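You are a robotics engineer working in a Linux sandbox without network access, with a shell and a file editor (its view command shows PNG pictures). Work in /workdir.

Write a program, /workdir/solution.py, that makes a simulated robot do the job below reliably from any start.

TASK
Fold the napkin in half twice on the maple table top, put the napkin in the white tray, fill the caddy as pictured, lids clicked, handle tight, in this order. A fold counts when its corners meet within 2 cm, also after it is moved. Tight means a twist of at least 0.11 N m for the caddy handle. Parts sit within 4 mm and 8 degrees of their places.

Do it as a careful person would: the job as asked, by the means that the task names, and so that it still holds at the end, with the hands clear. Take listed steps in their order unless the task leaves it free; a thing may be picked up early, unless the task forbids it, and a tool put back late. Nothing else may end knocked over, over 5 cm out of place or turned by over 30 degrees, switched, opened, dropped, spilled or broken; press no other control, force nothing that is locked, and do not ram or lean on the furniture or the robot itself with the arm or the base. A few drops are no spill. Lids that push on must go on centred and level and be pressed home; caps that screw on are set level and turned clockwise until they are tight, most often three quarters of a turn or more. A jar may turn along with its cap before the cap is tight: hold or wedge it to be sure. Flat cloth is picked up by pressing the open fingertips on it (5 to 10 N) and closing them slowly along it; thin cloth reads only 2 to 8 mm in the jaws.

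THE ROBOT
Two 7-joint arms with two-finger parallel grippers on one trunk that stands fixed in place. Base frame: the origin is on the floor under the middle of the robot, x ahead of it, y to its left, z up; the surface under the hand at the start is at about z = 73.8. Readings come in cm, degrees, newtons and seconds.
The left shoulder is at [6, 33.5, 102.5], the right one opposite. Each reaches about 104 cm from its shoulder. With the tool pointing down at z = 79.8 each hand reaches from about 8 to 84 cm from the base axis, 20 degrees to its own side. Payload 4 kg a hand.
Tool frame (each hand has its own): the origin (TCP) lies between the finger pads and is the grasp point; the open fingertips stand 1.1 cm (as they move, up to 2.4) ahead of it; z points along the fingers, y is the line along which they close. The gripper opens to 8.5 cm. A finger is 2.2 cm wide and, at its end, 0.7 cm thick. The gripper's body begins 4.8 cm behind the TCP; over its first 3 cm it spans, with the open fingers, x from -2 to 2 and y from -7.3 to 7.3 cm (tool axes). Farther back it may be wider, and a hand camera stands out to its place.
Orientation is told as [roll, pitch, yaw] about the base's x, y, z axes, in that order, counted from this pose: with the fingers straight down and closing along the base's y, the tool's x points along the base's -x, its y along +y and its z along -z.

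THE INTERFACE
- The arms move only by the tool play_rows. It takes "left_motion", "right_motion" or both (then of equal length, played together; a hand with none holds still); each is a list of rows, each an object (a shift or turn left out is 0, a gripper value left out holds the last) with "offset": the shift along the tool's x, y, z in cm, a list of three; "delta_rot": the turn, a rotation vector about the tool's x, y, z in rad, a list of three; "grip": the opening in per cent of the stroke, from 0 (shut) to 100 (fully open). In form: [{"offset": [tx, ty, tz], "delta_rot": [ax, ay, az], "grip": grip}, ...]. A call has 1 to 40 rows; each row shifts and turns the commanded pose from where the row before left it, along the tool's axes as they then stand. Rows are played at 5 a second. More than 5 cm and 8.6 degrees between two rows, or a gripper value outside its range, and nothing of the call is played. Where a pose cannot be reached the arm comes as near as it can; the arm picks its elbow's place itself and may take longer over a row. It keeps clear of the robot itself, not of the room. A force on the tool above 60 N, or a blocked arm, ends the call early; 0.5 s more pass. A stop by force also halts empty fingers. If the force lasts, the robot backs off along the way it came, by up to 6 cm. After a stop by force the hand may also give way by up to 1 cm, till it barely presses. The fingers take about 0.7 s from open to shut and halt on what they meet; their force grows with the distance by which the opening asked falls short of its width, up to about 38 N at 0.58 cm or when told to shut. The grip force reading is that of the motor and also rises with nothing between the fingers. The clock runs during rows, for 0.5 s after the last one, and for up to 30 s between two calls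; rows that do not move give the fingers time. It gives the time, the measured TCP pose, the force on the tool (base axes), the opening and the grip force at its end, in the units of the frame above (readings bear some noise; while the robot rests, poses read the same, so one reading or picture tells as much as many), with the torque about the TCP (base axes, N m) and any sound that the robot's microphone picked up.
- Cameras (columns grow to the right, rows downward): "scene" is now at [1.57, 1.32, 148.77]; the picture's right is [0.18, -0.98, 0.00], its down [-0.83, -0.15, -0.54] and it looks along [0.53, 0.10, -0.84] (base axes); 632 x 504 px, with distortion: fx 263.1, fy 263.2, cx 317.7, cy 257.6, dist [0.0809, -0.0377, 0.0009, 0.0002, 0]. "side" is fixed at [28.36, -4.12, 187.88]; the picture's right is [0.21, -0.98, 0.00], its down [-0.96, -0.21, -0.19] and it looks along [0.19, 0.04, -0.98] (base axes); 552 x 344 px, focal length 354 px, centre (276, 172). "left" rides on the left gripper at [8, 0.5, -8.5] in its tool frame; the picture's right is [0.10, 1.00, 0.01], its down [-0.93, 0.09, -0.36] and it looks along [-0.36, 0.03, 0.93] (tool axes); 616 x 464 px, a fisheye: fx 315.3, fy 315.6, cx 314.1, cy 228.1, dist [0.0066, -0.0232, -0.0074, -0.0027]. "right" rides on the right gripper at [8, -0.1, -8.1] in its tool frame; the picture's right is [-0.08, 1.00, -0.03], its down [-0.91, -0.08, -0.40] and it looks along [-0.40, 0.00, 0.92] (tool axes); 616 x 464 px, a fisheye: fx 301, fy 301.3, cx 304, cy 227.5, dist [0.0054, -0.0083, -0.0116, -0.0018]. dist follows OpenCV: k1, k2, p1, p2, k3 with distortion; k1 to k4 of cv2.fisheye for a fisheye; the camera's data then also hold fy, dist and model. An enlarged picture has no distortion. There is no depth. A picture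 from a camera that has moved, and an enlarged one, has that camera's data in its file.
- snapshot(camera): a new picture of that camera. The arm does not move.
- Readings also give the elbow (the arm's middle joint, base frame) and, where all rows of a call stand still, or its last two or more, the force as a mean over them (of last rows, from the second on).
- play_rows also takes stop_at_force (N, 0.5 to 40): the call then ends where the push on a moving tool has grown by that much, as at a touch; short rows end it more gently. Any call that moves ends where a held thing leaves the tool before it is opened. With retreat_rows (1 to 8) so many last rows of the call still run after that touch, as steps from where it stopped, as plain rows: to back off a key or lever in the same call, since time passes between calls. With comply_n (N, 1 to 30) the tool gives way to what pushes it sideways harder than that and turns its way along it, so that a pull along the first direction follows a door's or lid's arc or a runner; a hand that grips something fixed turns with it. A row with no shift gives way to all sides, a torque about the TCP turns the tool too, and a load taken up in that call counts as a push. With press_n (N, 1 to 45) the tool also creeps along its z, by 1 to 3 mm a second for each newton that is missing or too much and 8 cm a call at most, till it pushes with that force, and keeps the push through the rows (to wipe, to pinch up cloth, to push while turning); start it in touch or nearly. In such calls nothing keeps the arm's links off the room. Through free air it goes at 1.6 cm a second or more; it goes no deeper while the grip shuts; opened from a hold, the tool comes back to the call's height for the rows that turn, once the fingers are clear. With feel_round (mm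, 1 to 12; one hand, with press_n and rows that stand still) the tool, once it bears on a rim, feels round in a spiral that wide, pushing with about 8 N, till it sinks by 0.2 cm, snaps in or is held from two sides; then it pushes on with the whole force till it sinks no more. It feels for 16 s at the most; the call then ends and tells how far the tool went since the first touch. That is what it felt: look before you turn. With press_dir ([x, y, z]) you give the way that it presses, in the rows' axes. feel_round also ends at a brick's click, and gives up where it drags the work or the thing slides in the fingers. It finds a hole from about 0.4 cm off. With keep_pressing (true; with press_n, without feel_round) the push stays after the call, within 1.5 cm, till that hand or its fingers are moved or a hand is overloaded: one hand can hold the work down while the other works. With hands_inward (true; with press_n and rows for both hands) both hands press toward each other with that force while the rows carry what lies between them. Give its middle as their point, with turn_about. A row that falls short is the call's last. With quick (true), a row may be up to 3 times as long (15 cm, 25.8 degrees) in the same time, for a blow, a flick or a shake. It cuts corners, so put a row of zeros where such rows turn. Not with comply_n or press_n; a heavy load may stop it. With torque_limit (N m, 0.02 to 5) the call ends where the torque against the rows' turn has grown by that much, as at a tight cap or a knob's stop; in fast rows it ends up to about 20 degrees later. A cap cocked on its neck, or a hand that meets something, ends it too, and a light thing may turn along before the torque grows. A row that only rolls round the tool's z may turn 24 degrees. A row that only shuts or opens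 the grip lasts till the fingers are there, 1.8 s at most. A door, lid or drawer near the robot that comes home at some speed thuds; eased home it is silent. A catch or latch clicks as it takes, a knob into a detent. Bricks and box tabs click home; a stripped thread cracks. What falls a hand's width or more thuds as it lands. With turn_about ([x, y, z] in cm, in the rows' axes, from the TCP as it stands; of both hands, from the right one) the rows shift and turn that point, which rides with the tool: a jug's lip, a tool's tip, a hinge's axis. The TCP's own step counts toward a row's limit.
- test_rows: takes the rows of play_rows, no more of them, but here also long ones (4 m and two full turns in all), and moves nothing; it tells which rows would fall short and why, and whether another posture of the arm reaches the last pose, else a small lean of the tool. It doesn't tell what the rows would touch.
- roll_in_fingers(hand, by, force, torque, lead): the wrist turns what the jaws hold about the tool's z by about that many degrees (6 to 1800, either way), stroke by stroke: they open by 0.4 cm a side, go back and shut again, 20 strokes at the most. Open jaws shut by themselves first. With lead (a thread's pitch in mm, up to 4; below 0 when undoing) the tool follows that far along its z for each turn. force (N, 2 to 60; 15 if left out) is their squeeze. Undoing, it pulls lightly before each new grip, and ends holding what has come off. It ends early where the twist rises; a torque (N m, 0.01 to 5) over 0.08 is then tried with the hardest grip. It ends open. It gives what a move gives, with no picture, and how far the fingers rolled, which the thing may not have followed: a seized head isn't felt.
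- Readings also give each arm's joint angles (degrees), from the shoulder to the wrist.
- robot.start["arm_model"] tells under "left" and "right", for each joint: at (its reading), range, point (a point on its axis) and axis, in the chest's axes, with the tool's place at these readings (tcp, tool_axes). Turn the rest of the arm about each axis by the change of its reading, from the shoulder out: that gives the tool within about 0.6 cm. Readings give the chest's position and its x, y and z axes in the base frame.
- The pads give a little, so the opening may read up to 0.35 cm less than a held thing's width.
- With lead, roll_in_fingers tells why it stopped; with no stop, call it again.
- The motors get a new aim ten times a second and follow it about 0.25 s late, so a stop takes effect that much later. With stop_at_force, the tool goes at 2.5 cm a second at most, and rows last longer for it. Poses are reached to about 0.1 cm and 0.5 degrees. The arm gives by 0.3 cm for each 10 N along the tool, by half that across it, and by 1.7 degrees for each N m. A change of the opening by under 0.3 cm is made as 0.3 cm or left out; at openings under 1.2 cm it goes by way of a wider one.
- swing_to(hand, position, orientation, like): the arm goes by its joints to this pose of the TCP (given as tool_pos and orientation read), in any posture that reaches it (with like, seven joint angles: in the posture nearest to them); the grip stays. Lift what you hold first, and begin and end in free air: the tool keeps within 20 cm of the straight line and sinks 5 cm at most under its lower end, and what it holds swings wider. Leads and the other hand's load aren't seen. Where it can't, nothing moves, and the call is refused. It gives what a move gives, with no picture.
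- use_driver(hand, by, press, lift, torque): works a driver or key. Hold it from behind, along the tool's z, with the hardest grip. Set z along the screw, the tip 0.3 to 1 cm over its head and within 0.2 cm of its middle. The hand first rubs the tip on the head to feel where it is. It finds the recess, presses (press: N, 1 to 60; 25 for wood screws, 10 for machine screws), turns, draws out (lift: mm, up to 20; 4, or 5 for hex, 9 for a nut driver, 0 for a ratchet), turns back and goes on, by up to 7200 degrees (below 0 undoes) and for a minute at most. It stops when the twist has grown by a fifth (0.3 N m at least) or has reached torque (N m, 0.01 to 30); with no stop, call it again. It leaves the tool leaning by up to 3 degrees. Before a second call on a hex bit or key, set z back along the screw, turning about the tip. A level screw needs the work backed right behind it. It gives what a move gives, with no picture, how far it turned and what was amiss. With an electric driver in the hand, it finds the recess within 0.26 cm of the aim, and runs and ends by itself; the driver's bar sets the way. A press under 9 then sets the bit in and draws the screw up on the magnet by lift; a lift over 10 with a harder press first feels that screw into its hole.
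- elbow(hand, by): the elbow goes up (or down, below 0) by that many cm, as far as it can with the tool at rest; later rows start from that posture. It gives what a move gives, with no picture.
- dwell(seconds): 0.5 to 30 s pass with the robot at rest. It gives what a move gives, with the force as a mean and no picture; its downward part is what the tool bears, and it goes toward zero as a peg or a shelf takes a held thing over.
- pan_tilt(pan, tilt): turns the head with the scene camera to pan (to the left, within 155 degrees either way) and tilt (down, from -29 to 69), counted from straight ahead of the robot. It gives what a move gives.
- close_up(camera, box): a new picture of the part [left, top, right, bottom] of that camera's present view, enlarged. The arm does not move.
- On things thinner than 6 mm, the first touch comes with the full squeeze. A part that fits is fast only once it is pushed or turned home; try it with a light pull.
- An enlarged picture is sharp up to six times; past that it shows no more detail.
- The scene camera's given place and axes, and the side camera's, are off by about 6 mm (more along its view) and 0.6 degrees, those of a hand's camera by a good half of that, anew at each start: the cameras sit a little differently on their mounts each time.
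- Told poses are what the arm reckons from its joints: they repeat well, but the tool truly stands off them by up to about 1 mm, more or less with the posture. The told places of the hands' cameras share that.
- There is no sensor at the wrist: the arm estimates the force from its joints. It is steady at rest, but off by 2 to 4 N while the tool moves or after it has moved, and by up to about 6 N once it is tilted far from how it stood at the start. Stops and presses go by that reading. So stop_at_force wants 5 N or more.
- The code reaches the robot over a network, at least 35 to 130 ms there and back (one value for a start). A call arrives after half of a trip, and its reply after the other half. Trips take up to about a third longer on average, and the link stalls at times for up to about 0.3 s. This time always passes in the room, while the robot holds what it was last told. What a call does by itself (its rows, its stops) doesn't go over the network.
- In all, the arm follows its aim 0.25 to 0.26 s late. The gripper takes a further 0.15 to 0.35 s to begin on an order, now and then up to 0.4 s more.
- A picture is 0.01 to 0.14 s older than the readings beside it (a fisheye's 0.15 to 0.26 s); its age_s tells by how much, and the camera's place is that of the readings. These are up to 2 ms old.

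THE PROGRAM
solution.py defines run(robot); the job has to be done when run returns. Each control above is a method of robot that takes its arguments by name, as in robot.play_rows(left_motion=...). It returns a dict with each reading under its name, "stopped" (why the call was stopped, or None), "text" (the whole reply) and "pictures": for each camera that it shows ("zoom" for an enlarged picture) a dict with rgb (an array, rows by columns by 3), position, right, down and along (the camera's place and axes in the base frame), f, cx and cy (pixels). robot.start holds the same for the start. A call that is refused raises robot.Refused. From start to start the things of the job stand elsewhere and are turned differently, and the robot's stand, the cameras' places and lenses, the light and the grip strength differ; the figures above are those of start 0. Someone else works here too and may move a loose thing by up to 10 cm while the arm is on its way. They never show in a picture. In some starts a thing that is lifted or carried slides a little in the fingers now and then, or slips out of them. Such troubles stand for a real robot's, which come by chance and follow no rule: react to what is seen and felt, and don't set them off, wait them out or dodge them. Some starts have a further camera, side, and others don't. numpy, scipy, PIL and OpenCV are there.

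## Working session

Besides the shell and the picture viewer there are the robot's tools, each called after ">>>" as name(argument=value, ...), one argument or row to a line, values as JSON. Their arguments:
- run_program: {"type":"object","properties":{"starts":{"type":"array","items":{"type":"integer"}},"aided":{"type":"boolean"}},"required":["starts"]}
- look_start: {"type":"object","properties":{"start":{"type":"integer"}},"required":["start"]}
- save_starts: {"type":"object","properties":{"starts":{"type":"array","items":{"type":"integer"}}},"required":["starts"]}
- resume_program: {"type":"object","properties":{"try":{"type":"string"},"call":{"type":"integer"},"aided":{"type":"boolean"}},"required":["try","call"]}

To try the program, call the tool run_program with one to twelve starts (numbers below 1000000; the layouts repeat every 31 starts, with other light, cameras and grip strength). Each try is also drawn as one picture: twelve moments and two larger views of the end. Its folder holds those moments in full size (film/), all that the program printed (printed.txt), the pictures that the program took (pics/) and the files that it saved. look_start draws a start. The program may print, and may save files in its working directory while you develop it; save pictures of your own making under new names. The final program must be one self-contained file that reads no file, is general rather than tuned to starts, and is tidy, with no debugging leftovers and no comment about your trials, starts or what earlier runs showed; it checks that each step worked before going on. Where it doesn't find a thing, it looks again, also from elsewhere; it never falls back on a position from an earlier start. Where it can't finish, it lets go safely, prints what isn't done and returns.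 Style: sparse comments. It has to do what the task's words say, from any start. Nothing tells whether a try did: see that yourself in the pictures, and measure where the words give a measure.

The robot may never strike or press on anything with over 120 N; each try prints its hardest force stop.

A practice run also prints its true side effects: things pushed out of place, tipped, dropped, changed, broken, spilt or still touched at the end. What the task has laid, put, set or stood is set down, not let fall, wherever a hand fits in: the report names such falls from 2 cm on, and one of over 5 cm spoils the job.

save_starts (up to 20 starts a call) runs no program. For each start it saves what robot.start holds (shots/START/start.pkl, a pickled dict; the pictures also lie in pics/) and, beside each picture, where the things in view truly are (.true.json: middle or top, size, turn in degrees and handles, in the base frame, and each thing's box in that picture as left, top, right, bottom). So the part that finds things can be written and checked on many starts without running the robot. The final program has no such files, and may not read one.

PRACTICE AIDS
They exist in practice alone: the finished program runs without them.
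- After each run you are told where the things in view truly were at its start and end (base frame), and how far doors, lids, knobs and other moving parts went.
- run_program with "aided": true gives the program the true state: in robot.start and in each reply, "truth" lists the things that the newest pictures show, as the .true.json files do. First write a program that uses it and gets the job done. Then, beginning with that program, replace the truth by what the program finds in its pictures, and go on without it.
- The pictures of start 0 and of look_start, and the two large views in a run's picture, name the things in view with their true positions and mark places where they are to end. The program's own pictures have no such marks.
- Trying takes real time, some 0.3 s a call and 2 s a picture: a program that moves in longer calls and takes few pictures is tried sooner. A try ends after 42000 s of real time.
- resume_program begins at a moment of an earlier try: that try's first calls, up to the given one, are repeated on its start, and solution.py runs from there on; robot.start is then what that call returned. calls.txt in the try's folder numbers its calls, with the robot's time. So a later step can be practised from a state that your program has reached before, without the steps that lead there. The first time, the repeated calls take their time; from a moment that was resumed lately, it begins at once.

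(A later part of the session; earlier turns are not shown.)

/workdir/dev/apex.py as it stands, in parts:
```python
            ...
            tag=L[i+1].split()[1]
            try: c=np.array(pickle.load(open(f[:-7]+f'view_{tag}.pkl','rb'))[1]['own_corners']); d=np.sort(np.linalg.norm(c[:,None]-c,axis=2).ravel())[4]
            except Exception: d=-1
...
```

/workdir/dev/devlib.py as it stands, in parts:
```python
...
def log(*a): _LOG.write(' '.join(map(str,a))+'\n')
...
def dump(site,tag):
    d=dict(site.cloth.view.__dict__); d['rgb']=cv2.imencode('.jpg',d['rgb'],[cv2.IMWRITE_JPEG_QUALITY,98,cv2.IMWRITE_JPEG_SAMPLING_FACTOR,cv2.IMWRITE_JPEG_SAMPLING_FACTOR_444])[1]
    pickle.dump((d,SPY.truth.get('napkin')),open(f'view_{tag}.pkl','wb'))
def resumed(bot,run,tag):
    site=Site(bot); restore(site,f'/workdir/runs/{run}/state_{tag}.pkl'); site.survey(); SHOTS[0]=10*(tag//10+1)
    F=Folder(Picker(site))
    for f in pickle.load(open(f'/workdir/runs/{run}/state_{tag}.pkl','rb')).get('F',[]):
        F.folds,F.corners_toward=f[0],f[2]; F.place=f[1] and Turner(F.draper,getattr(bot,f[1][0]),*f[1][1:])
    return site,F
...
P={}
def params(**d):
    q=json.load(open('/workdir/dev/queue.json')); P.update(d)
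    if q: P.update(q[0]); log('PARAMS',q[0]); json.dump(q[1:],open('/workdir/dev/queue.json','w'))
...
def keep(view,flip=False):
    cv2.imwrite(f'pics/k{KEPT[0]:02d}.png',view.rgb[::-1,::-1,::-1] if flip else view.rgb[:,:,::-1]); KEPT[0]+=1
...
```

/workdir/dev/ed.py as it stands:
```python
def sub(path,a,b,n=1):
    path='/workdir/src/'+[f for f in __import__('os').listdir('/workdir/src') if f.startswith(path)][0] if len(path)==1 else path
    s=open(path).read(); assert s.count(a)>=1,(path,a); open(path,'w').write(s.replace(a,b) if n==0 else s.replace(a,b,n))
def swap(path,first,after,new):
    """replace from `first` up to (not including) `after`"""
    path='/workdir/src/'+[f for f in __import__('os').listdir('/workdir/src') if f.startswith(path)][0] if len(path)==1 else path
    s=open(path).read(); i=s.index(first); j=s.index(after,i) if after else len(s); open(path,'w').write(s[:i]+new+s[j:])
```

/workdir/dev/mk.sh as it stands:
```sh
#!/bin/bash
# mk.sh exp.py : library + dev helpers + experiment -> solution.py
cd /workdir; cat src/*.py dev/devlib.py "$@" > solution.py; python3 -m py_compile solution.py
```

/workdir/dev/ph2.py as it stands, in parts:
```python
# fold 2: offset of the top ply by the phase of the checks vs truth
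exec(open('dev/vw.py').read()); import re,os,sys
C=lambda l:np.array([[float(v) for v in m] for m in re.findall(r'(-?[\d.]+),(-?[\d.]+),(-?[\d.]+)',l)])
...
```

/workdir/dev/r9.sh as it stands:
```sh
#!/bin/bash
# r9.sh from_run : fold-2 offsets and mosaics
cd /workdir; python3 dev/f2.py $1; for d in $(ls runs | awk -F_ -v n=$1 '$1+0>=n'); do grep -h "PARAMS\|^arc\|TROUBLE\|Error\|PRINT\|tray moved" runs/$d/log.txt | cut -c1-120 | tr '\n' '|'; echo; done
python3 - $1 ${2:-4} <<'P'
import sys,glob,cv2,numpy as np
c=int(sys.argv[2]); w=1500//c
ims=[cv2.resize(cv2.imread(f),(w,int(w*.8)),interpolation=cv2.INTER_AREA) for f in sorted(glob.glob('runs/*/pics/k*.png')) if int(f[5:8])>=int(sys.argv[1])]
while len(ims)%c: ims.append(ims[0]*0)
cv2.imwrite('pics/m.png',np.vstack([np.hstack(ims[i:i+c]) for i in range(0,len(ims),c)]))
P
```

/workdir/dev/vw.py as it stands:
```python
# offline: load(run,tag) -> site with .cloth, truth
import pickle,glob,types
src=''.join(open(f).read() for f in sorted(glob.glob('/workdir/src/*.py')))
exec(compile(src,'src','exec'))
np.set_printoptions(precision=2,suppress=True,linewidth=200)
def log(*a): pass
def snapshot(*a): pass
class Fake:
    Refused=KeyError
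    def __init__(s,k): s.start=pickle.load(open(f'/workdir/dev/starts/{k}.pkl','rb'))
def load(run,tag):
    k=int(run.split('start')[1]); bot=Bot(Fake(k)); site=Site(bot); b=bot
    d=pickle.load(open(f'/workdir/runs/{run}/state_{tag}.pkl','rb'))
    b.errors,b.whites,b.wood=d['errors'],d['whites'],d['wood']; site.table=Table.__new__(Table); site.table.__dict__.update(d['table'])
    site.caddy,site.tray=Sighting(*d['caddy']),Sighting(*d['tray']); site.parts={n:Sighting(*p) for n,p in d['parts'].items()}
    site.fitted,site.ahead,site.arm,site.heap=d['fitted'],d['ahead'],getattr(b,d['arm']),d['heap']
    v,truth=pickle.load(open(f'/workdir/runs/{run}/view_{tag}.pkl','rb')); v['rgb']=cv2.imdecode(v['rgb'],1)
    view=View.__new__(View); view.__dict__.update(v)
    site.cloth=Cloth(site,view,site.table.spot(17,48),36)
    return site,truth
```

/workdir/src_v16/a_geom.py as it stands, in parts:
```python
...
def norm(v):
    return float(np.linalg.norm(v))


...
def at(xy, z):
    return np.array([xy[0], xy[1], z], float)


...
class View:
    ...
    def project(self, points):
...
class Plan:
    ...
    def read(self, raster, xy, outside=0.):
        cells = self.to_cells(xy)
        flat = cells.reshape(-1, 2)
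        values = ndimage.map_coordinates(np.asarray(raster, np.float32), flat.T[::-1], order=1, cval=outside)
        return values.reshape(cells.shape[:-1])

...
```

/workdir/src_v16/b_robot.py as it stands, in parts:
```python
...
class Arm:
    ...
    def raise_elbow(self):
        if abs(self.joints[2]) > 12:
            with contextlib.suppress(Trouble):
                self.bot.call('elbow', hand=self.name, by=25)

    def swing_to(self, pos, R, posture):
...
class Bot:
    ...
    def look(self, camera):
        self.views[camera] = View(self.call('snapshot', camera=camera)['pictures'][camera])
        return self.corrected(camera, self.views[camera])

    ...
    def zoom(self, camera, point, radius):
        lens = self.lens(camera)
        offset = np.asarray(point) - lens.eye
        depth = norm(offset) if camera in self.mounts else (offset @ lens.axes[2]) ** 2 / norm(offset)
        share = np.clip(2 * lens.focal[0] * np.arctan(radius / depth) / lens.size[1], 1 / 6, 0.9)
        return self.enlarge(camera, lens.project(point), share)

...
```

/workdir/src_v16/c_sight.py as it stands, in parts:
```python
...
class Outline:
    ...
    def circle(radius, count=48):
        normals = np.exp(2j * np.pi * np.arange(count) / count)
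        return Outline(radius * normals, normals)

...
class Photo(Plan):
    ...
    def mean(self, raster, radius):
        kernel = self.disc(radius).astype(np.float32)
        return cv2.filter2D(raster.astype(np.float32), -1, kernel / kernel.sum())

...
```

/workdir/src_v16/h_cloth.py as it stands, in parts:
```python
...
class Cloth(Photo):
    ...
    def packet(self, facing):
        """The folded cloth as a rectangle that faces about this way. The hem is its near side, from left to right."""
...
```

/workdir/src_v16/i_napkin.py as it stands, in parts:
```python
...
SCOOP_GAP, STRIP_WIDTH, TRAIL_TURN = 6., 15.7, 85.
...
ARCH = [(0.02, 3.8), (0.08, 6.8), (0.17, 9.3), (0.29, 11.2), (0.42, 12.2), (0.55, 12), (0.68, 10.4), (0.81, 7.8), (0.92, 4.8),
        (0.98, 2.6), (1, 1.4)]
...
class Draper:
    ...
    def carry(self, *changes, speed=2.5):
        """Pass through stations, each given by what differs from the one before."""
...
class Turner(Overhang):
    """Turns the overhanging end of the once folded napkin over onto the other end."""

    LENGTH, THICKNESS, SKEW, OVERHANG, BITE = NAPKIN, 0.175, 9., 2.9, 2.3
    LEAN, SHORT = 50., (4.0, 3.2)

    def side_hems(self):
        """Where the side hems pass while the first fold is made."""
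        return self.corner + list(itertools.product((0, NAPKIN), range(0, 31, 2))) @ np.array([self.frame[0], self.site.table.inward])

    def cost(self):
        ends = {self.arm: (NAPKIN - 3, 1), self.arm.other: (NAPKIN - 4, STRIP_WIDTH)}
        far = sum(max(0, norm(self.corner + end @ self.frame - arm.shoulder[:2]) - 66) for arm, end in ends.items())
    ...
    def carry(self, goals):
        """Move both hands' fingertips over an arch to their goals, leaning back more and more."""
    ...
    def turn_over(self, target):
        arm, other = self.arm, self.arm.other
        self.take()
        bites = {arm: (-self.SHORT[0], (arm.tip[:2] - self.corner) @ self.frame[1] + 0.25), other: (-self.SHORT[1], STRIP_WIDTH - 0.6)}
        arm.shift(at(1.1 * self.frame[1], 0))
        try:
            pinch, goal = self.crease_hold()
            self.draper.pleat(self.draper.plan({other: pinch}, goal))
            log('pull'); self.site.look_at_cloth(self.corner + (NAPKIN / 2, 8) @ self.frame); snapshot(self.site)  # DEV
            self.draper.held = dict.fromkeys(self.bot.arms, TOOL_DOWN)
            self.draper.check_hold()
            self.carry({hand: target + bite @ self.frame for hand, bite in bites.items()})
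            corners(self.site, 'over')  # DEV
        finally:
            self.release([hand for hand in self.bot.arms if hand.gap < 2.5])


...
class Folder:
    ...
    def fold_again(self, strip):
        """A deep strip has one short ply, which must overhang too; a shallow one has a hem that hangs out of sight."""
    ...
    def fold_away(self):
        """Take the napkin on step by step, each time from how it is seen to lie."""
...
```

```bash
cd /workdir && cat > /tmp/e.py <<'E'
exec(open('dev/ed.py').read())
sub('i',"LEAN, SHORT = 50., (4.0, 3.2)","LEAN, SHORT, ACROSS = 50., (4.0, 3.2), (0.4, -0.6)")
sub('i',"(arm.tip[:2] - self.corner) @ self.frame[1] + 0.25), other: (-self.SHORT[1], STRIP_WIDTH - 0.6)}","(arm.tip[:2] - self.corner) @ self.frame[1] + self.ACROSS[0]), other: (-self.SHORT[1], STRIP_WIDTH + self.ACROSS[1])}")
sub('i',"""            self.carry({hand: target + bite @ self.frame for hand, bite in bites.items()})
""","""            with contextlib.suppress(Trouble):
                self.carry({hand: target + bite @ self.frame for hand, bite in bites.items()})
""")
E
python3 /tmp/e.py
cat > dev/t9.py <<'E'
# second fold from a resumed moment
TAGS={21:('122_start21',11),27:('122_start27',16),28:('122_start28',14),20:('122_start20',20)}
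@guarded
def run(bot):
    params(lean=Turner.LEAN,short=Turner.SHORT,across=Turner.ACROSS,arch=ARCH[:],tow=0,cap=260,at=None)
    site,F=resumed(bot,*(P['at'] or TAGS[SPY.k])); F.look()
    Turner.LEAN,Turner.SHORT,Turner.ACROSS=P['lean'],P['short'],P['across']; ARCH[:]=P['arch']
    for _ in range(5):
        try: F.fold_again(site.cloth.packet(site.table.yaw))
        except Trouble as t: log('TROUBLE',t)
        F.look()
        if F.folds==2: break
    keep(bot.zoom('scene',at(site.cloth.spots.mean(0),site.table.z),11))
    if P['tow']:
        F.fold_away(); keep(bot.zoom('scene',at(site.tray.xy,site.table.z),15))
E
python3 - <<'E'
import json
H=[(0.02,3.8),(0.09,6.8),(0.19,9.3),(0.32,11.2),(0.47,12.2),(0.61,12),(0.76,10.4),(0.9,7.8),(1,5.2)]
q=dict(short=(7.2,5.7),arch=H)
json.dump([q,q],open('/workdir/dev/queue.json','w'))
E
dev/mk.sh dev/t9.py; for r in 0 5 12 15 18 19 25 26 8; do echo -n "$r: "; grep -B12 "  beneath" runs/141_start$r/log.txt | grep "^NAP" | head -1 | cut -c1-130; done
```

```text
0: NAP 23 call 298 0.5 2.8,30.0,0.0 2.6,30.9,0.1 -2.3,61.7,-0.8 -2.7,60.8,-1.1 near [0.9 0.9 1.  1. ] spread 32.1
5: NAP 23 call 323 0.5 2.0,54.4,0.0 3.0,54.0,0.7 -2.8,24.3,-0.4 -2.6,24.1,-1.3 near [1.3 1.3 0.9 0.9] spread 30.7
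12: NAP 31 call 455 0.51 2.1,58.7,0.0 -2.7,28.1,-1.1 -2.8,28.0,-1.0 2.2,58.3,0.1 near [0.5 0.2 0.2 0.5] spread 31.2
15: NAP 10 call 146 0.5 -2.3,34.1,-0.3 -1.8,34.5,-0.4 1.9,65.2,0.1 2.1,64.8,0.2 near [0.6 0.6 0.5 0.5] spread 31.4
18: NAP 8 call 166 0.51 -2.6,35.0,-0.6 1.9,65.7,0.0 2.3,66.0,0.1 -2.5,35.4,0.2 near [0.9 0.5 0.5 0.9] spread 31.4
19: NAP 22 call 282 0.5 -2.5,52.3,-0.4 -1.4,52.4,0.1 2.6,21.9,0.1 2.2,22.0,-0.0 near [1.2 1.2 0.5 0.5] spread 30.9
25: NAP 12 call 173 0.51 2.9,23.5,0.1 -2.1,53.7,-1.8 -2.5,54.4,-0.7 3.1,23.7,0.2 near [0.3 1.4 1.4 0.3] spread 31.4
26: NAP 20 call 327 0.51 -1.9,50.9,-0.2 -2.5,51.2,-0.7 2.1,20.3,0.1 2.7,20.5,0.6 near [0.8 0.8 0.8 0.8] spread 31.3
8: NAP 14 call 205 0.5 -2.7,24.2,-1.2 -2.3,24.4,-0.0 2.1,54.7,0.1 1.9,54.9,-0.0 near [1.3 1.3 0.3 0.3] spread 31.1
```

>>> resume_program(
  try="122_start27",
  call=234,
  aided=true,
)

```text
start 27: the program ran to its end; ended at 606 s after 41 calls; force stops 0; side effects: none; picture: runs/142_start27/film.png
truly, at the start (base frame, cm): napkin middle [55.1, 15.4, 77.1], its own corners [[44.9, 22.5, 75.4], [51.0, 14.7, 74.9], [67.1, 13.2, 74.9], [52.3, 15.9, 79.0]], 18% lying open; maple table top top [65.4, 52.3, 74.8], turned -88.0 degrees; tray top [49.8, 44.9, 75.2], turned -105.0 degrees; sprinkle caddy middle [64.3, -8.5, 76.6], turned -106.0 degrees; pink sprinkle shaker middle [46.5, -4.4, 77.8], turned 76.0 degrees; blue sprinkle shaker middle [69.1, -21.7, 77.8], turned -36.0 degrees; yellow sprinkle shaker middle [48.7, -21.9, 77.8], turned 162.0 degrees; purple sprinkle shaker middle [36.8, -24.5, 77.8], turned -26.0 degrees; pink shaker lid middle [40.5, 9.6, 75.6], turned -110.0 degrees; blue shaker lid middle [50.9, -13.1, 75.6], turned -139.0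 degrees; yellow shaker lid middle [39.0, -29.6, 75.6], turned 131.0 degrees; purple shaker lid middle [36.7, -8.8, 75.6], turned -151.0 degrees; caddy handle middle [61.3, -28.6, 76.2], turned -6.0 degrees; white tray middle [49.8, 44.9, 75.8], turned -105.0 degrees; caddy leaflet middle [86.1, -6.4, 88.1], turned -84.0 degrees
truly, at the end (base frame, cm): napkin middle [41.4, 6.5, 75.2], its own corners [[35.2, -2.2, 75.4], [34.5, -2.2, 75.3], [34.6, -2.0, 75.0], [35.8, -1.5, 75.4]], 26% lying open; maple table top top [65.4, 52.3, 74.8], turned -88.0 degrees; tray top [49.8, 44.9, 75.2], turned -105.0 degrees; sprinkle caddy middle [64.3, -8.5, 76.6], turned -106.0 degrees; pink sprinkle shaker middle [60.9, -21.6, 77.8], turned 56.0 degrees; blue sprinkle shaker middle [69.1, -21.7, 77.8], turned -36.0 degrees; yellow sprinkle shaker middle [48.7, -21.9, 77.8], turned 162.0 degrees; purple sprinkle shaker middle [36.8, -24.5, 77.8], turned -26.0 degrees; pink shaker lid middle [41.8, -19.2, 75.6], turned -148.0 degrees; blue shaker lid middle [50.9, -13.1, 75.6], turned -139.0 degrees; yellow shaker lid middle [39.0, -29.6, 75.6], turned 131.0 degrees; purple shaker lid middle [36.7, -8.8, 75.6], turned -151.0 degrees; caddy handle middle [61.3, -28.6, 76.2], turned -6.0 degrees; white pack middle [36.4, 63.0, 75.9], turned -82.0 degrees; pink pack middle [43.0, 72.6, 75.9], turned -86.0 degrees; pink pretzel box left front ear middle [40.1, 86.5, 74.9], turned to -0.0 degrees (shut 90.0, open 0.0)
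truly, parts that move: pink pretzel box left front ear turns from 90 (shut) to 0 (open) degrees: -0 at the start, -0 to -0 on the way, -0 at the end
```

>>> resume_program(
  try="122_start28",
  call=224,
  aided=true,
)

```text
start 28: the program ran to its end; ended at 561 s after 45 calls; force stops 0; side effects: none; picture: runs/143_start28/film.png
truly, at the start (base frame, cm): napkin middle [72.0, -1.1, 76.0], its own corners [[66.5, 11.5, 76.7], [64.9, 3.0, 74.3], [83.9, -9.4, 74.0], [70.1, 1.6, 76.9]], 21% lying open; maple table top top [79.0, 38.5, 74.0], turned -89.0 degrees; tray top [79.4, 33.3, 74.4], turned -127.0 degrees; sprinkle caddy middle [76.1, -24.5, 75.8], turned -72.0 degrees; pink sprinkle shaker middle [54.3, -26.3, 77.0], turned 100.0 degrees; blue sprinkle shaker middle [59.7, -40.0, 77.0], turned 6.0 degrees; yellow sprinkle shaker middle [76.8, -36.1, 77.0], turned -54.0 degrees; purple sprinkle shaker middle [50.5, -3.3, 77.0], turned 57.0 degrees; pink shaker lid middle [52.3, -34.6, 74.7], turned 34.0 degrees; blue shaker lid middle [58.5, -29.7, 74.7], turned 179.0 degrees; yellow shaker lid middle [49.2, -19.2, 74.7], turned -92.0 degrees; purple shaker lid middle [53.6, 1.2, 74.7], turned -11.0 degrees; caddy handle middle [72.1, -38.3, 75.4], turned 138.0 degrees
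truly, at the end (base frame, cm): napkin middle [54.4, 12.7, 74.2], its own corners [[47.7, 21.4, 74.0], [47.5, 21.3, 74.1], [48.0, 21.4, 74.1], [47.6, 20.3, 75.1]], 26% lying open; maple table top top [79.0, 38.5, 74.0], turned -89.0 degrees; tray top [79.4, 33.3, 74.4], turned -127.0 degrees; sprinkle caddy middle [76.1, -24.5, 75.8], turned -72.0 degrees; pink sprinkle shaker middle [54.3, -26.3, 77.0], turned 100.0 degrees; blue sprinkle shaker middle [59.7, -40.0, 77.0], turned 6.0 degrees; yellow sprinkle shaker middle [76.8, -36.1, 77.0], turned -54.0 degrees; purple sprinkle shaker middle [63.1, -23.4, 77.0], turned 39.0 degrees; pink shaker lid middle [52.3, -34.6, 74.7], turned 34.0 degrees; blue shaker lid middle [58.5, -29.7, 74.7], turned 179.0 degrees; yellow shaker lid middle [53.4, -40.7, 74.7], turned -130.0 degrees; purple shaker lid middle [63.3, -34.4, 74.7], turned -29.0 degrees; caddy handle middle [72.1, -38.3, 75.4], turned 138.0 degrees; white pack middle [50.2, 49.2, 75.0], turned -139.0 degrees; pink pack middle [56.7, 58.9, 75.0], turned -87.0 degrees; pink pretzel box left front ear middle [53.8, 72.8, 74.1], turned to -0.0 degrees (shut 90.0, open 0.0)
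truly, parts that move: pink pretzel box left front ear turns from 90 (shut) to 0 (open) degrees: -0 at the start, -0 to -0 on the way, -0 at the end
```

```bash
cd /workdir && dev/r9.sh 142; python3 dev/f4.py 142 | cut -c1-200; for d in runs/14[2-9]*; do grep "^packet" $d/log.txt | tail -1; done
```

```text
142/27   over -0.2, 0.2 -5.1,-0.2 -4.9, 0.7 | after -0.2, 0.2  0.1, 0.7 -0.5, 1.5 | 1.6
143/28   over  0.1, 0.1 -5.5,-0.5 -5.2,-0.6 | after  0.1, 0.2 -1.0, 0.1  0.2, 0.5 | 1.6
PARAMS {'short': [7.2, 5.7], 'arch': [[0.02, 3.8], [0.09, 6.8], [0.19, 9.3], [0.32, 11.2], [0.47, 12.2], [0.61, 12], [0.|arc 8 [[-33.0, 14.0], [-53.0, -0.0]]|
PARAMS {'short': [7.2, 5.7], 'arch': [[0.02, 3.8], [0.09, 6.8], [0.19, 9.3], [0.32, 11.2], [0.47, 12.2], [0.61, 12], [0.|arc 15 [[-51.0, 2.0], [-24.0, 22.0]]|
run   hand| seen corner,target err(acr) | before mv | taken tip mv | pulled mv lo | over tip mv lo yaw | after mv lo
142/27  L |  0.0 |  1.0 z-1.4 |  0.8  0.4 |  1.5  0.5 |  1.6  0.7  0.5 |  1.4  0.5    along: seen  0.9 pulled lo -0.0 over -6.1 -5.0 -0.1 after -0.2 -0.1
143/28  R | -0.1 |  0.5 z-0.9 |  0.6  0.4 |  1.4  0.7 |  1.0  0.2  0.7 |  0.9  0.7    along: seen  0.6 pulled lo -0.3 over -6.6 -5.7 -0.3 after -0.8 -0.3
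packet [[0.7, 46.1], [2.1, 29.8]] [ 16.45  16.78 275.08   0.85]
packet [[2.9, 67.7], [0.1, 51.3]] [ 16.65  16.76 276.21   0.86]
```

View /workdir/pics/m.png

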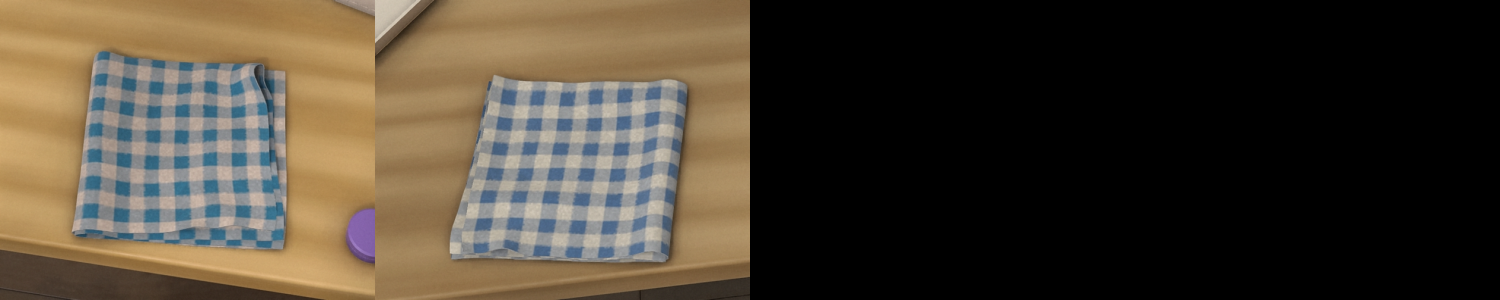

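```bash
cd /workdir && python3 - <<'E'
import json
H=[(0.02,3.8),(0.09,6.8),(0.19,9.3),(0.32,11.2),(0.47,12.2),(0.61,12),(0.76,10.4),(0.9,7.8),(1,5.2)]
a=dict(short=(7.2,5.6),arch=H,across=(0.1,-1.0))
b=dict(short=(5.6,5.6),arch=H,across=(0.4,-1.0))
json.dump([a,a,b,b],open('/workdir/dev/queue.json','w'))
E
```

```text
(no output)
```

>>> resume_program(
  try="122_start27",
  call=234,
  aided=true,
)

```text
start 27: the program ran to its end; ended at 605 s after 41 calls; force stops 0; side effects: none; picture: runs/144_start27/film.png
truly, at the start (base frame, cm): napkin middle [55.1, 15.4, 77.1], its own corners [[44.9, 22.5, 75.4], [51.0, 14.7, 74.9], [67.1, 13.2, 74.9], [52.3, 15.9, 79.0]], 18% lying open; maple table top top [65.4, 52.3, 74.8], turned -88.0 degrees; tray top [49.8, 44.9, 75.2], turned -105.0 degrees; sprinkle caddy middle [64.3, -8.5, 76.6], turned -106.0 degrees; pink sprinkle shaker middle [46.5, -4.4, 77.8], turned 76.0 degrees; blue sprinkle shaker middle [69.1, -21.7, 77.8], turned -36.0 degrees; yellow sprinkle shaker middle [48.7, -21.9, 77.8], turned 162.0 degrees; purple sprinkle shaker middle [36.8, -24.5, 77.8], turned -26.0 degrees; pink shaker lid middle [40.5, 9.6, 75.6], turned -110.0 degrees; blue shaker lid middle [50.9, -13.1, 75.6], turned -139.0 degrees; yellow shaker lid middle [39.0, -29.6, 75.6], turned 131.0 degrees; purple shaker lid middle [36.7, -8.8, 75.6], turned -151.0 degrees; caddy handle middle [61.3, -28.6, 76.2], turned -6.0 degrees; white tray middle [49.8, 44.9, 75.8], turned -105.0 degrees; caddy leaflet middle [86.1, -6.4, 88.1], turned -84.0 degrees
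truly, at the end (base frame, cm): napkin middle [41.4, 6.6, 75.2], its own corners [[34.9, -2.0, 75.4], [34.8, -2.1, 75.3], [34.9, -1.9, 75.0], [35.5, -1.3, 75.4]], 26% lying open; maple table top top [65.4, 52.3, 74.8], turned -88.0 degrees; tray top [49.8, 44.9, 75.2], turned -105.0 degrees; sprinkle caddy middle [64.3, -8.5, 76.6], turned -106.0 degrees; pink sprinkle shaker middle [60.9, -21.6, 77.8], turned 56.0 degrees; blue sprinkle shaker middle [69.1, -21.7, 77.8], turned -36.0 degrees; yellow sprinkle shaker middle [48.7, -21.9, 77.8], turned 162.0 degrees; purple sprinkle shaker middle [36.8, -24.5, 77.8], turned -26.0 degrees; pink shaker lid middle [41.8, -19.2, 75.6], turned -148.0 degrees; blue shaker lid middle [50.9, -13.1, 75.6], turned -139.0 degrees; yellow shaker lid middle [39.0, -29.6, 75.6], turned 131.0 degrees; purple shaker lid middle [36.7, -8.8, 75.6], turned -151.0 degrees; caddy handle middle [61.3, -28.6, 76.2], turned -6.0 degrees; white pack middle [36.4, 63.0, 75.9], turned -82.0 degrees; pink pack middle [43.0, 72.6, 75.9], turned -86.0 degrees; pink pretzel box left front ear middle [40.1, 86.5, 74.9], turned to -0.0 degrees (shut 90.0, open 0.0)
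truly, parts that move: pink pretzel box left front ear turns from 90 (shut) to 0 (open) degrees: -0 at the start, -0 to -0 on the way, -0 at the end
```

>>> resume_program(
  try="122_start28",
  call=224,
  aided=true,
)

```text
start 28: the program ran to its end; ended at 563 s after 45 calls; force stops 0; side effects: none; picture: runs/145_start28/film.png
truly, at the start (base frame, cm): napkin middle [72.0, -1.1, 76.0], its own corners [[66.5, 11.5, 76.7], [64.9, 3.0, 74.3], [83.9, -9.4, 74.0], [70.1, 1.6, 76.9]], 21% lying open; maple table top top [79.0, 38.5, 74.0], turned -89.0 degrees; tray top [79.4, 33.3, 74.4], turned -127.0 degrees; sprinkle caddy middle [76.1, -24.5, 75.8], turned -72.0 degrees; pink sprinkle shaker middle [54.3, -26.3, 77.0], turned 100.0 degrees; blue sprinkle shaker middle [59.7, -40.0, 77.0], turned 6.0 degrees; yellow sprinkle shaker middle [76.8, -36.1, 77.0], turned -54.0 degrees; purple sprinkle shaker middle [50.5, -3.3, 77.0], turned 57.0 degrees; pink shaker lid middle [52.3, -34.6, 74.7], turned 34.0 degrees; blue shaker lid middle [58.5, -29.7, 74.7], turned 179.0 degrees; yellow shaker lid middle [49.2, -19.2, 74.7], turned -92.0 degrees; purple shaker lid middle [53.6, 1.2, 74.7], turned -11.0 degrees; caddy handle middle [72.1, -38.3, 75.4], turned 138.0 degrees
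truly, at the end (base frame, cm): napkin middle [54.1, 12.7, 74.3], its own corners [[47.6, 21.4, 74.0], [47.4, 21.3, 74.1], [47.3, 21.1, 74.2], [46.8, 19.8, 75.0]], 26% lying open; maple table top top [79.0, 38.5, 74.0], turned -89.0 degrees; tray top [79.4, 33.3, 74.4], turned -127.0 degrees; sprinkle caddy middle [76.1, -24.5, 75.8], turned -72.0 degrees; pink sprinkle shaker middle [54.3, -26.3, 77.0], turned 100.0 degrees; blue sprinkle shaker middle [59.7, -40.0, 77.0], turned 6.0 degrees; yellow sprinkle shaker middle [76.8, -36.1, 77.0], turned -54.0 degrees; purple sprinkle shaker middle [63.1, -23.4, 77.0], turned 39.0 degrees; pink shaker lid middle [52.3, -34.6, 74.7], turned 34.0 degrees; blue shaker lid middle [58.5, -29.7, 74.7], turned 179.0 degrees; yellow shaker lid middle [53.4, -40.7, 74.7], turned -130.0 degrees; purple shaker lid middle [63.3, -34.4, 74.7], turned -29.0 degrees; caddy handle middle [72.1, -38.3, 75.4], turned 138.0 degrees; white pack middle [50.2, 49.2, 75.0], turned -139.0 degrees; pink pack middle [56.7, 58.9, 75.0], turned -87.0 degrees; pink pretzel box left front ear middle [53.8, 72.8, 74.1], turned to -0.0 degrees (shut 90.0, open 0.0)
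truly, parts that move: pink pretzel box left front ear turns from 90 (shut) to 0 (open) degrees: -0 at the start, -0 to -0 on the way, -0 at the end
```

>>> resume_program(
  try="122_start27",
  call=234,
  aided=true,
)

```text
start 27: the program ran to its end; ended at 604 s after 41 calls; force stops 0; side effects: none; picture: runs/146_start27/film.png
truly, at the start (base frame, cm): napkin middle [55.1, 15.4, 77.1], its own corners [[44.9, 22.5, 75.4], [51.0, 14.7, 74.9], [67.1, 13.2, 74.9], [52.3, 15.9, 79.0]], 18% lying open; maple table top top [65.4, 52.3, 74.8], turned -88.0 degrees; tray top [49.8, 44.9, 75.2], turned -105.0 degrees; sprinkle caddy middle [64.3, -8.5, 76.6], turned -106.0 degrees; pink sprinkle shaker middle [46.5, -4.4, 77.8], turned 76.0 degrees; blue sprinkle shaker middle [69.1, -21.7, 77.8], turned -36.0 degrees; yellow sprinkle shaker middle [48.7, -21.9, 77.8], turned 162.0 degrees; purple sprinkle shaker middle [36.8, -24.5, 77.8], turned -26.0 degrees; pink shaker lid middle [40.5, 9.6, 75.6], turned -110.0 degrees; blue shaker lid middle [50.9, -13.1, 75.6], turned -139.0 degrees; yellow shaker lid middle [39.0, -29.6, 75.6], turned 131.0 degrees; purple shaker lid middle [36.7, -8.8, 75.6], turned -151.0 degrees; caddy handle middle [61.3, -28.6, 76.2], turned -6.0 degrees; white tray middle [49.8, 44.9, 75.8], turned -105.0 degrees; caddy leaflet middle [86.1, -6.4, 88.1], turned -84.0 degrees
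truly, at the end (base frame, cm): napkin middle [42.1, 6.8, 75.2], its own corners [[37.3, -2.5, 75.4], [35.8, -1.8, 75.3], [35.8, -1.6, 75.0], [37.0, -1.8, 75.3]], 26% lying open; maple table top top [65.4, 52.3, 74.8], turned -88.0 degrees; tray top [49.8, 44.9, 75.2], turned -105.0 degrees; sprinkle caddy middle [64.3, -8.5, 76.6], turned -106.0 degrees; pink sprinkle shaker middle [60.9, -21.6, 77.8], turned 56.0 degrees; blue sprinkle shaker middle [69.1, -21.7, 77.8], turned -36.0 degrees; yellow sprinkle shaker middle [48.7, -21.9, 77.8], turned 162.0 degrees; purple sprinkle shaker middle [36.8, -24.5, 77.8], turned -26.0 degrees; pink shaker lid middle [41.8, -19.2, 75.6], turned -148.0 degrees; blue shaker lid middle [50.9, -13.1, 75.6], turned -139.0 degrees; yellow shaker lid middle [39.0, -29.6, 75.6], turned 131.0 degrees; purple shaker lid middle [36.7, -8.8, 75.6], turned -151.0 degrees; caddy handle middle [61.3, -28.6, 76.2], turned -6.0 degrees; white pack middle [36.4, 63.0, 75.9], turned -82.0 degrees; pink pack middle [43.0, 72.6, 75.9], turned -86.0 degrees; pink pretzel box left front ear middle [40.1, 86.5, 74.9], turned to -0.0 degrees (shut 90.0, open 0.0)
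truly, parts that move: pink pretzel box left front ear turns from 90 (shut) to 0 (open) degrees: -0 at the start, -0 to -0 on the way, -0 at the end
```

>>> resume_program(
  try="122_start28",
  call=224,
  aided=true,
)

```text
start 28: the program ran to its end; ended at 562 s after 45 calls; force stops 0; side effects: none; picture: runs/147_start28/film.png
truly, at the start (base frame, cm): napkin middle [72.0, -1.1, 76.0], its own corners [[66.5, 11.5, 76.7], [64.9, 3.0, 74.3], [83.9, -9.4, 74.0], [70.1, 1.6, 76.9]], 21% lying open; maple table top top [79.0, 38.5, 74.0], turned -89.0 degrees; tray top [79.4, 33.3, 74.4], turned -127.0 degrees; sprinkle caddy middle [76.1, -24.5, 75.8], turned -72.0 degrees; pink sprinkle shaker middle [54.3, -26.3, 77.0], turned 100.0 degrees; blue sprinkle shaker middle [59.7, -40.0, 77.0], turned 6.0 degrees; yellow sprinkle shaker middle [76.8, -36.1, 77.0], turned -54.0 degrees; purple sprinkle shaker middle [50.5, -3.3, 77.0], turned 57.0 degrees; pink shaker lid middle [52.3, -34.6, 74.7], turned 34.0 degrees; blue shaker lid middle [58.5, -29.7, 74.7], turned 179.0 degrees; yellow shaker lid middle [49.2, -19.2, 74.7], turned -92.0 degrees; purple shaker lid middle [53.6, 1.2, 74.7], turned -11.0 degrees; caddy handle middle [72.1, -38.3, 75.4], turned 138.0 degrees
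truly, at the end (base frame, cm): napkin middle [54.2, 13.0, 74.2], its own corners [[47.7, 21.4, 74.0], [47.5, 21.4, 74.1], [47.4, 21.8, 74.1], [47.3, 20.6, 75.3]], 27% lying open; maple table top top [79.0, 38.5, 74.0], turned -89.0 degrees; tray top [79.4, 33.3, 74.4], turned -127.0 degrees; sprinkle caddy middle [76.1, -24.5, 75.8], turned -72.0 degrees; pink sprinkle shaker middle [54.3, -26.3, 77.0], turned 100.0 degrees; blue sprinkle shaker middle [59.7, -40.0, 77.0], turned 6.0 degrees; yellow sprinkle shaker middle [76.8, -36.1, 77.0], turned -54.0 degrees; purple sprinkle shaker middle [63.1, -23.4, 77.0], turned 39.0 degrees; pink shaker lid middle [52.3, -34.6, 74.7], turned 34.0 degrees; blue shaker lid middle [58.5, -29.7, 74.7], turned 179.0 degrees; yellow shaker lid middle [53.4, -40.7, 74.7], turned -130.0 degrees; purple shaker lid middle [63.3, -34.4, 74.7], turned -29.0 degrees; caddy handle middle [72.1, -38.3, 75.4], turned 138.0 degrees; white pack middle [50.2, 49.2, 75.0], turned -139.0 degrees; pink pack middle [56.7, 58.9, 75.0], turned -87.0 degrees; pink pretzel box left front ear middle [53.8, 72.8, 74.1], turned to -0.0 degrees (shut 90.0, open 0.0)
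truly, parts that move: pink pretzel box left front ear turns from 90 (shut) to 0 (open) degrees: -0 at the start, -0 to -0 on the way, -0 at the end
```

```bash
cd /workdir && dev/r9.sh 144 | cut -c1-110 | grep -v PARAMS; python3 dev/f4.py 144 | cut -c1-200; for d in runs/14[4-9]*; do grep "^packet" $d/log.txt | tail -1; done
```

```text
144/27   over -0.2, 0.1 -5.1,-1.1 -5.0, 0.0 | after -0.2, 0.2 -0.1, 0.2 -0.7, 0.9 | 1.1
145/28   over  0.1, 0.1 -5.4,-0.5 -5.2,-0.7 | after  0.1, 0.2 -1.5,-0.5 -0.2,-0.1 | 2.0
146/27   over -0.2, 0.0 -3.6,-1.4 -3.6,-1.0 | after -0.2, 0.0  0.9, 1.3  0.2, 1.2 | 1.7
147/28   over  0.1, 0.1 -4.0,-0.2 -3.7,-0.6 | after  0.0, 0.2 -0.8,-0.2  0.4,-0.2 | 1.7
run   hand| seen corner,target err(acr) | before mv | taken tip mv | pulled mv lo | over tip mv lo yaw | after mv lo
144/27  L |  0.0 |  1.0 z-1.4 |  0.9  0.5 |  1.5  0.9 |  1.1  0.3  0.8 |  1.2  0.8    along: seen  0.9 pulled lo -0.1 over -6.3 -5.1 -0.1 after -0.4 -0.1
145/28  R | -0.2 |  0.4 z-0.9 |  0.5  0.2 |  1.4  0.6 |  0.8  0.0  0.6 |  0.2  0.6    along: seen  0.6 pulled lo -0.3 over -6.5 -5.7 -0.3 after -1.2 -0.3
146/27  L |  0.0 |  1.0 z-1.4 |  0.8  0.4 |  1.6  1.8 |  1.3  0.7  1.8 |  3.0  1.8    along: seen  0.9 pulled lo -0.5 over -4.7 -3.8 -0.3 after  0.4 -0.3
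147/28  R | -0.2 |  0.4 z-0.9 |  0.5  0.3 |  1.3  0.7 |  1.1  0.3  0.7 |  0.4  0.6    along: seen  0.6 pulled lo -0.3 over -4.9 -4.2 -0.3 after -0.5 -0.3
packet [[0.7, 46.2], [2.4, 29.8]] [ 16.45  16.48 269.41   0.87]
packet [[2.3, 67.5], [0.3, 51.2]] [ 16.45  16.68 273.6    0.83]
packet [[0.7, 45.7], [3.7, 29.3]] [ 16.65  16.86 274.68   0.85]
packet [[2.5, 67.9], [0.2, 51.3]] [ 16.72  16.53 275.11   0.86]
```

View /workdir/pics/m.png

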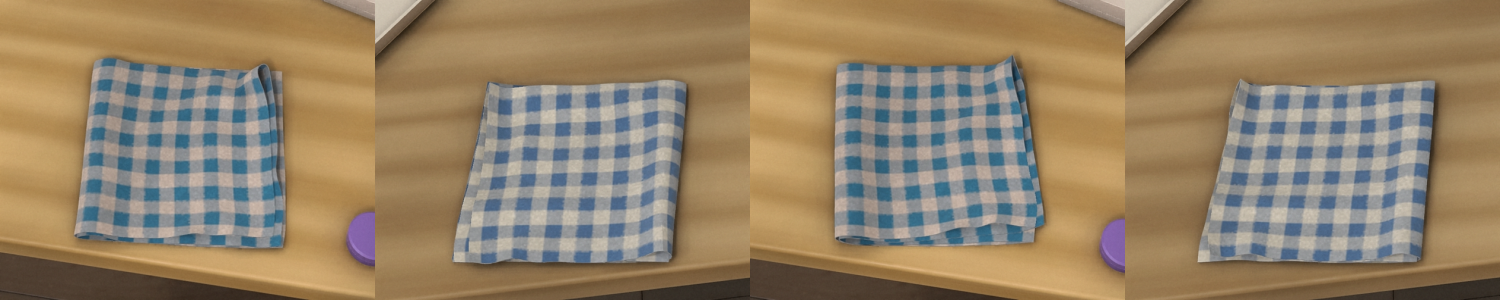

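```bash
cd /workdir; for d in 145_start28 144_start27; do grep -E "^NAP|^  (beneath|taken|over)" runs/$d/log.txt | tail -6 | cut -c1-130; done; for r in 0 19 25 8; do echo $r; grep -E "^NAP|^  (beneath|taken|over|half|opened)" runs/141_start$r/log.txt | grep -m1 -B8 -A1 "^  over" | grep -E "half|beneath|taken|over|spread [0-3]\.[0-9]$" | cut -c1-110; done
```

```text
NAP 20 call 237 0.5 2.3,67.4,-0.1 2.1,67.5,-0.0 -2.4,36.3,-0.7 -1.9,36.5,-1.2 near [0.2 0.2 0.8 0.8] spread 31.5
  beneath 2.3,67.4,-0.1 2.1,67.5,-0.0 -2.4,36.4,1.0 -2.1,36.6,0.6 g 6.02 6.08 call 243
  taken -1.7,38.4,0.3: 2.3,67.4,-0.1 2.1,67.5,-0.0 -2.5,36.2,1.6 -2.1,36.7,1.1 g 6.02 0.19 call 245
NAP 21 call 252 0.47 2.8,67.1,-0.1 2.7,67.0,-0.0 -1.3,35.7,2.3 -1.0,36.4,1.8 near [0.2 0.2 0.9 0.9] spread 31.8
  over 2.8,67.1,-0.1 2.7,67.0,-0.0 1.3,61.9,7.1 1.4,61.7,6.7 g 0.26 0.19 call 254
NAP 22 call 268 0.26 2.8,67.1,-0.1 2.6,67.0,-0.0 2.5,66.8,0.1 1.9,65.6,0.9 near [0.2 0.2 0.2 1.6] spread 2.0
NAP 20 call 247 0.49 -2.1,59.7,-1.5 1.8,29.9,0.5 1.9,30.2,0.3 -1.8,60.2,-1.3 near [0.6 0.4 0.4 0.6] spread 30.6
  beneath -2.7,59.6,0.6 1.8,29.9,0.5 1.9,30.2,0.3 -2.2,59.9,0.7 g 6.01 4.03 call 254
  taken -1.7,58.1,0.2: -2.8,60.1,1.1 1.8,29.8,0.5 1.9,30.2,0.3 -2.2,60.1,1.0 g 0.19 4.03 call 256
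NAP 21 call 263 0.47 -1.8,60.4,2.0 2.6,30.2,0.6 2.8,30.4,0.4 -1.1,60.4,1.9 near [0.7 0.3 0.3 0.7] spread 30.5
  over 0.8,35.1,6.7 2.6,30.2,0.6 2.7,30.4,0.4 1.9,35.2,7.0 g 0.19 0.28 call 265
NAP 22 call 274 0.26 2.7,30.3,0.5 2.5,30.2,0.4 2.7,30.4,0.1 3.3,31.0,0.5 near [0.2 0.2 0.4 0.9] spread 1.1
0
  beneath 2.8,30.0,0.0 2.6,30.9,0.1 -2.5,61.5,0.6 -2.9,60.6,0.2 g 6.0 6.0 call 305
  taken -1.8,59.5,0.3: 2.8,30.0,0.0 2.6,30.9,0.1 -2.6,61.7,1.0 -3.0,60.8,0.7 g 0.2 6.0 call 307
  over 4.1,30.2,0.0 4.0,31.2,0.1 3.1,32.5,2.9 2.4,32.9,2.2 g 0.2 0.29 call 316
NAP 25 call 325 0.25 3.0,30.2,0.0 2.9,31.2,0.1 3.7,30.4,0.1 4.4,30.5,1.3 near [0.7 0.9 0.7 1.4] spread 2.1
19
  half -1.7,53.3,-4.7 19.8,53.3,3.3 19.8,20.8,3.6 -1.0,21.4,-4.6 g 0.2 0.2 call 251
  beneath -2.3,52.0,1.4 -1.3,52.3,1.1 2.6,21.9,0.1 2.2,22.0,-0.0 g 6.0 6.0 call 288
  taken -1.7,50.2,0.3: -2.2,52.3,1.5 -1.3,52.4,1.5 2.6,21.9,0.1 2.2,22.0,-0.0 g 0.2 6.0 call 290
  over 1.9,24.5,3.7 3.3,24.8,3.7 3.1,22.0,0.1 2.7,22.2,-0.0 g 0.16 0.88 call 299
NAP 24 call 308 0.27 2.3,22.4,1.0 3.6,21.8,0.2 2.9,21.8,0.1 2.5,22.0,-0.0 near [1.1 0.7 0.5 0.5] spread 1.6
25
  beneath 2.9,23.5,0.1 -2.7,53.6,0.4 -2.6,54.2,1.3 3.1,23.7,0.2 g 6.05 6.01 call 180
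  taken -1.8,52.7,0.1: 2.9,23.5,0.1 -2.7,53.9,0.8 -2.6,54.8,1.4 3.1,23.7,0.2 g 0.2 6.01 call 182
  over 3.4,23.5,0.1 2.2,26.7,2.8 2.9,26.7,3.5 3.7,23.7,0.2 g 0.2 0.33 call 191
NAP 14 call 200 0.26 3.2,23.2,0.1 2.7,24.3,1.1 3.2,23.3,0.2 3.4,23.4,0.2 near [0.1 1.4 0.1 0.2] spread 1.5
8
  half -0.7,23.0,-4.6 20.6,22.8,3.7 20.6,55.6,3.8 -1.5,55.4,-4.3 g 0.2 0.2 call 174
  beneath -2.8,24.2,0.7 -2.3,24.4,0.9 2.1,54.7,0.1 1.9,54.9,-0.0 g 5.99 5.99 call 211
  taken -1.8,26.1,0.2: -2.8,24.0,0.9 -2.3,24.2,0.9 2.1,54.7,0.1 1.9,54.9,-0.0 g 5.99 0.2 call 213
  over 2.5,52.3,2.9 2.5,52.2,2.7 2.7,54.9,0.1 2.5,55.0,-0.0 g 0.36 0.2 call 222
NAP 16 call 229 0.27 3.0,54.4,1.0 3.0,54.9,0.2 2.7,55.0,0.1 2.5,55.1,-0.0 near [0.9 0.3 0.2 0.2] spread 1.3
```

```bash
cd /workdir && cat > dev/z3.py <<'E'
# z3.py r run:tag ... : views centred on the true corners
import sys
exec(open('dev/vw.py').read())
ims=[]; r=sys.argv[1]
for a in sys.argv[2:]:
    run,tag=a.split(':'); site,tr=load(run,int(tag)); v=site.cloth.view; tb=site.table
    c3=np.array(tr['own_corners']); p=0.8*c3.mean(0)+0.2*at(site.cloth.spots.mean(0),tb.z); c=v.project(p); k=norm(v.project(p+at(tb.leftward,0))-c)*float(r)
    M=np.array([[190/k,0,190-c[0]*190/k],[0,190/k,165-c[1]*190/k]]); im=cv2.warpAffine(v.rgb,M,(380,330),flags=cv2.INTER_CUBIC)
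    for i,q in enumerate(c3):
        x=(M@np.r_[v.project(q),1]).astype(int); cv2.circle(im,tuple(x.tolist()),2,(255,0,0) if q[2]<c3[:,2].max() else (0,255,0),-1)
    cv2.putText(im,a+' %.1f'%np.linalg.norm(c3[:,None]-c3,axis=2).max(),(4,14),0,0.45,(0,0,0),1); ims.append(im)
while len(ims)%4 and len(ims)>4: ims.append(ims[0]*0)
cv2.imwrite('pics/m.png',np.vstack([np.hstack(ims[i:i+4]) for i in range(0,len(ims),4)])[:,:,::-1])
E
A=""; for d in 145_start28 147_start28 144_start27 141_start0 141_start19 141_start23 141_start25 141_start8; do t=$(grep -m1 "^NAP.*spread [0-3]\.[0-9]$" runs/$d/log.txt | cut -d' ' -f2); A="$A $d:$t"; done; python3 dev/z3.py 6.5 $A
```

```text
(no output)
```

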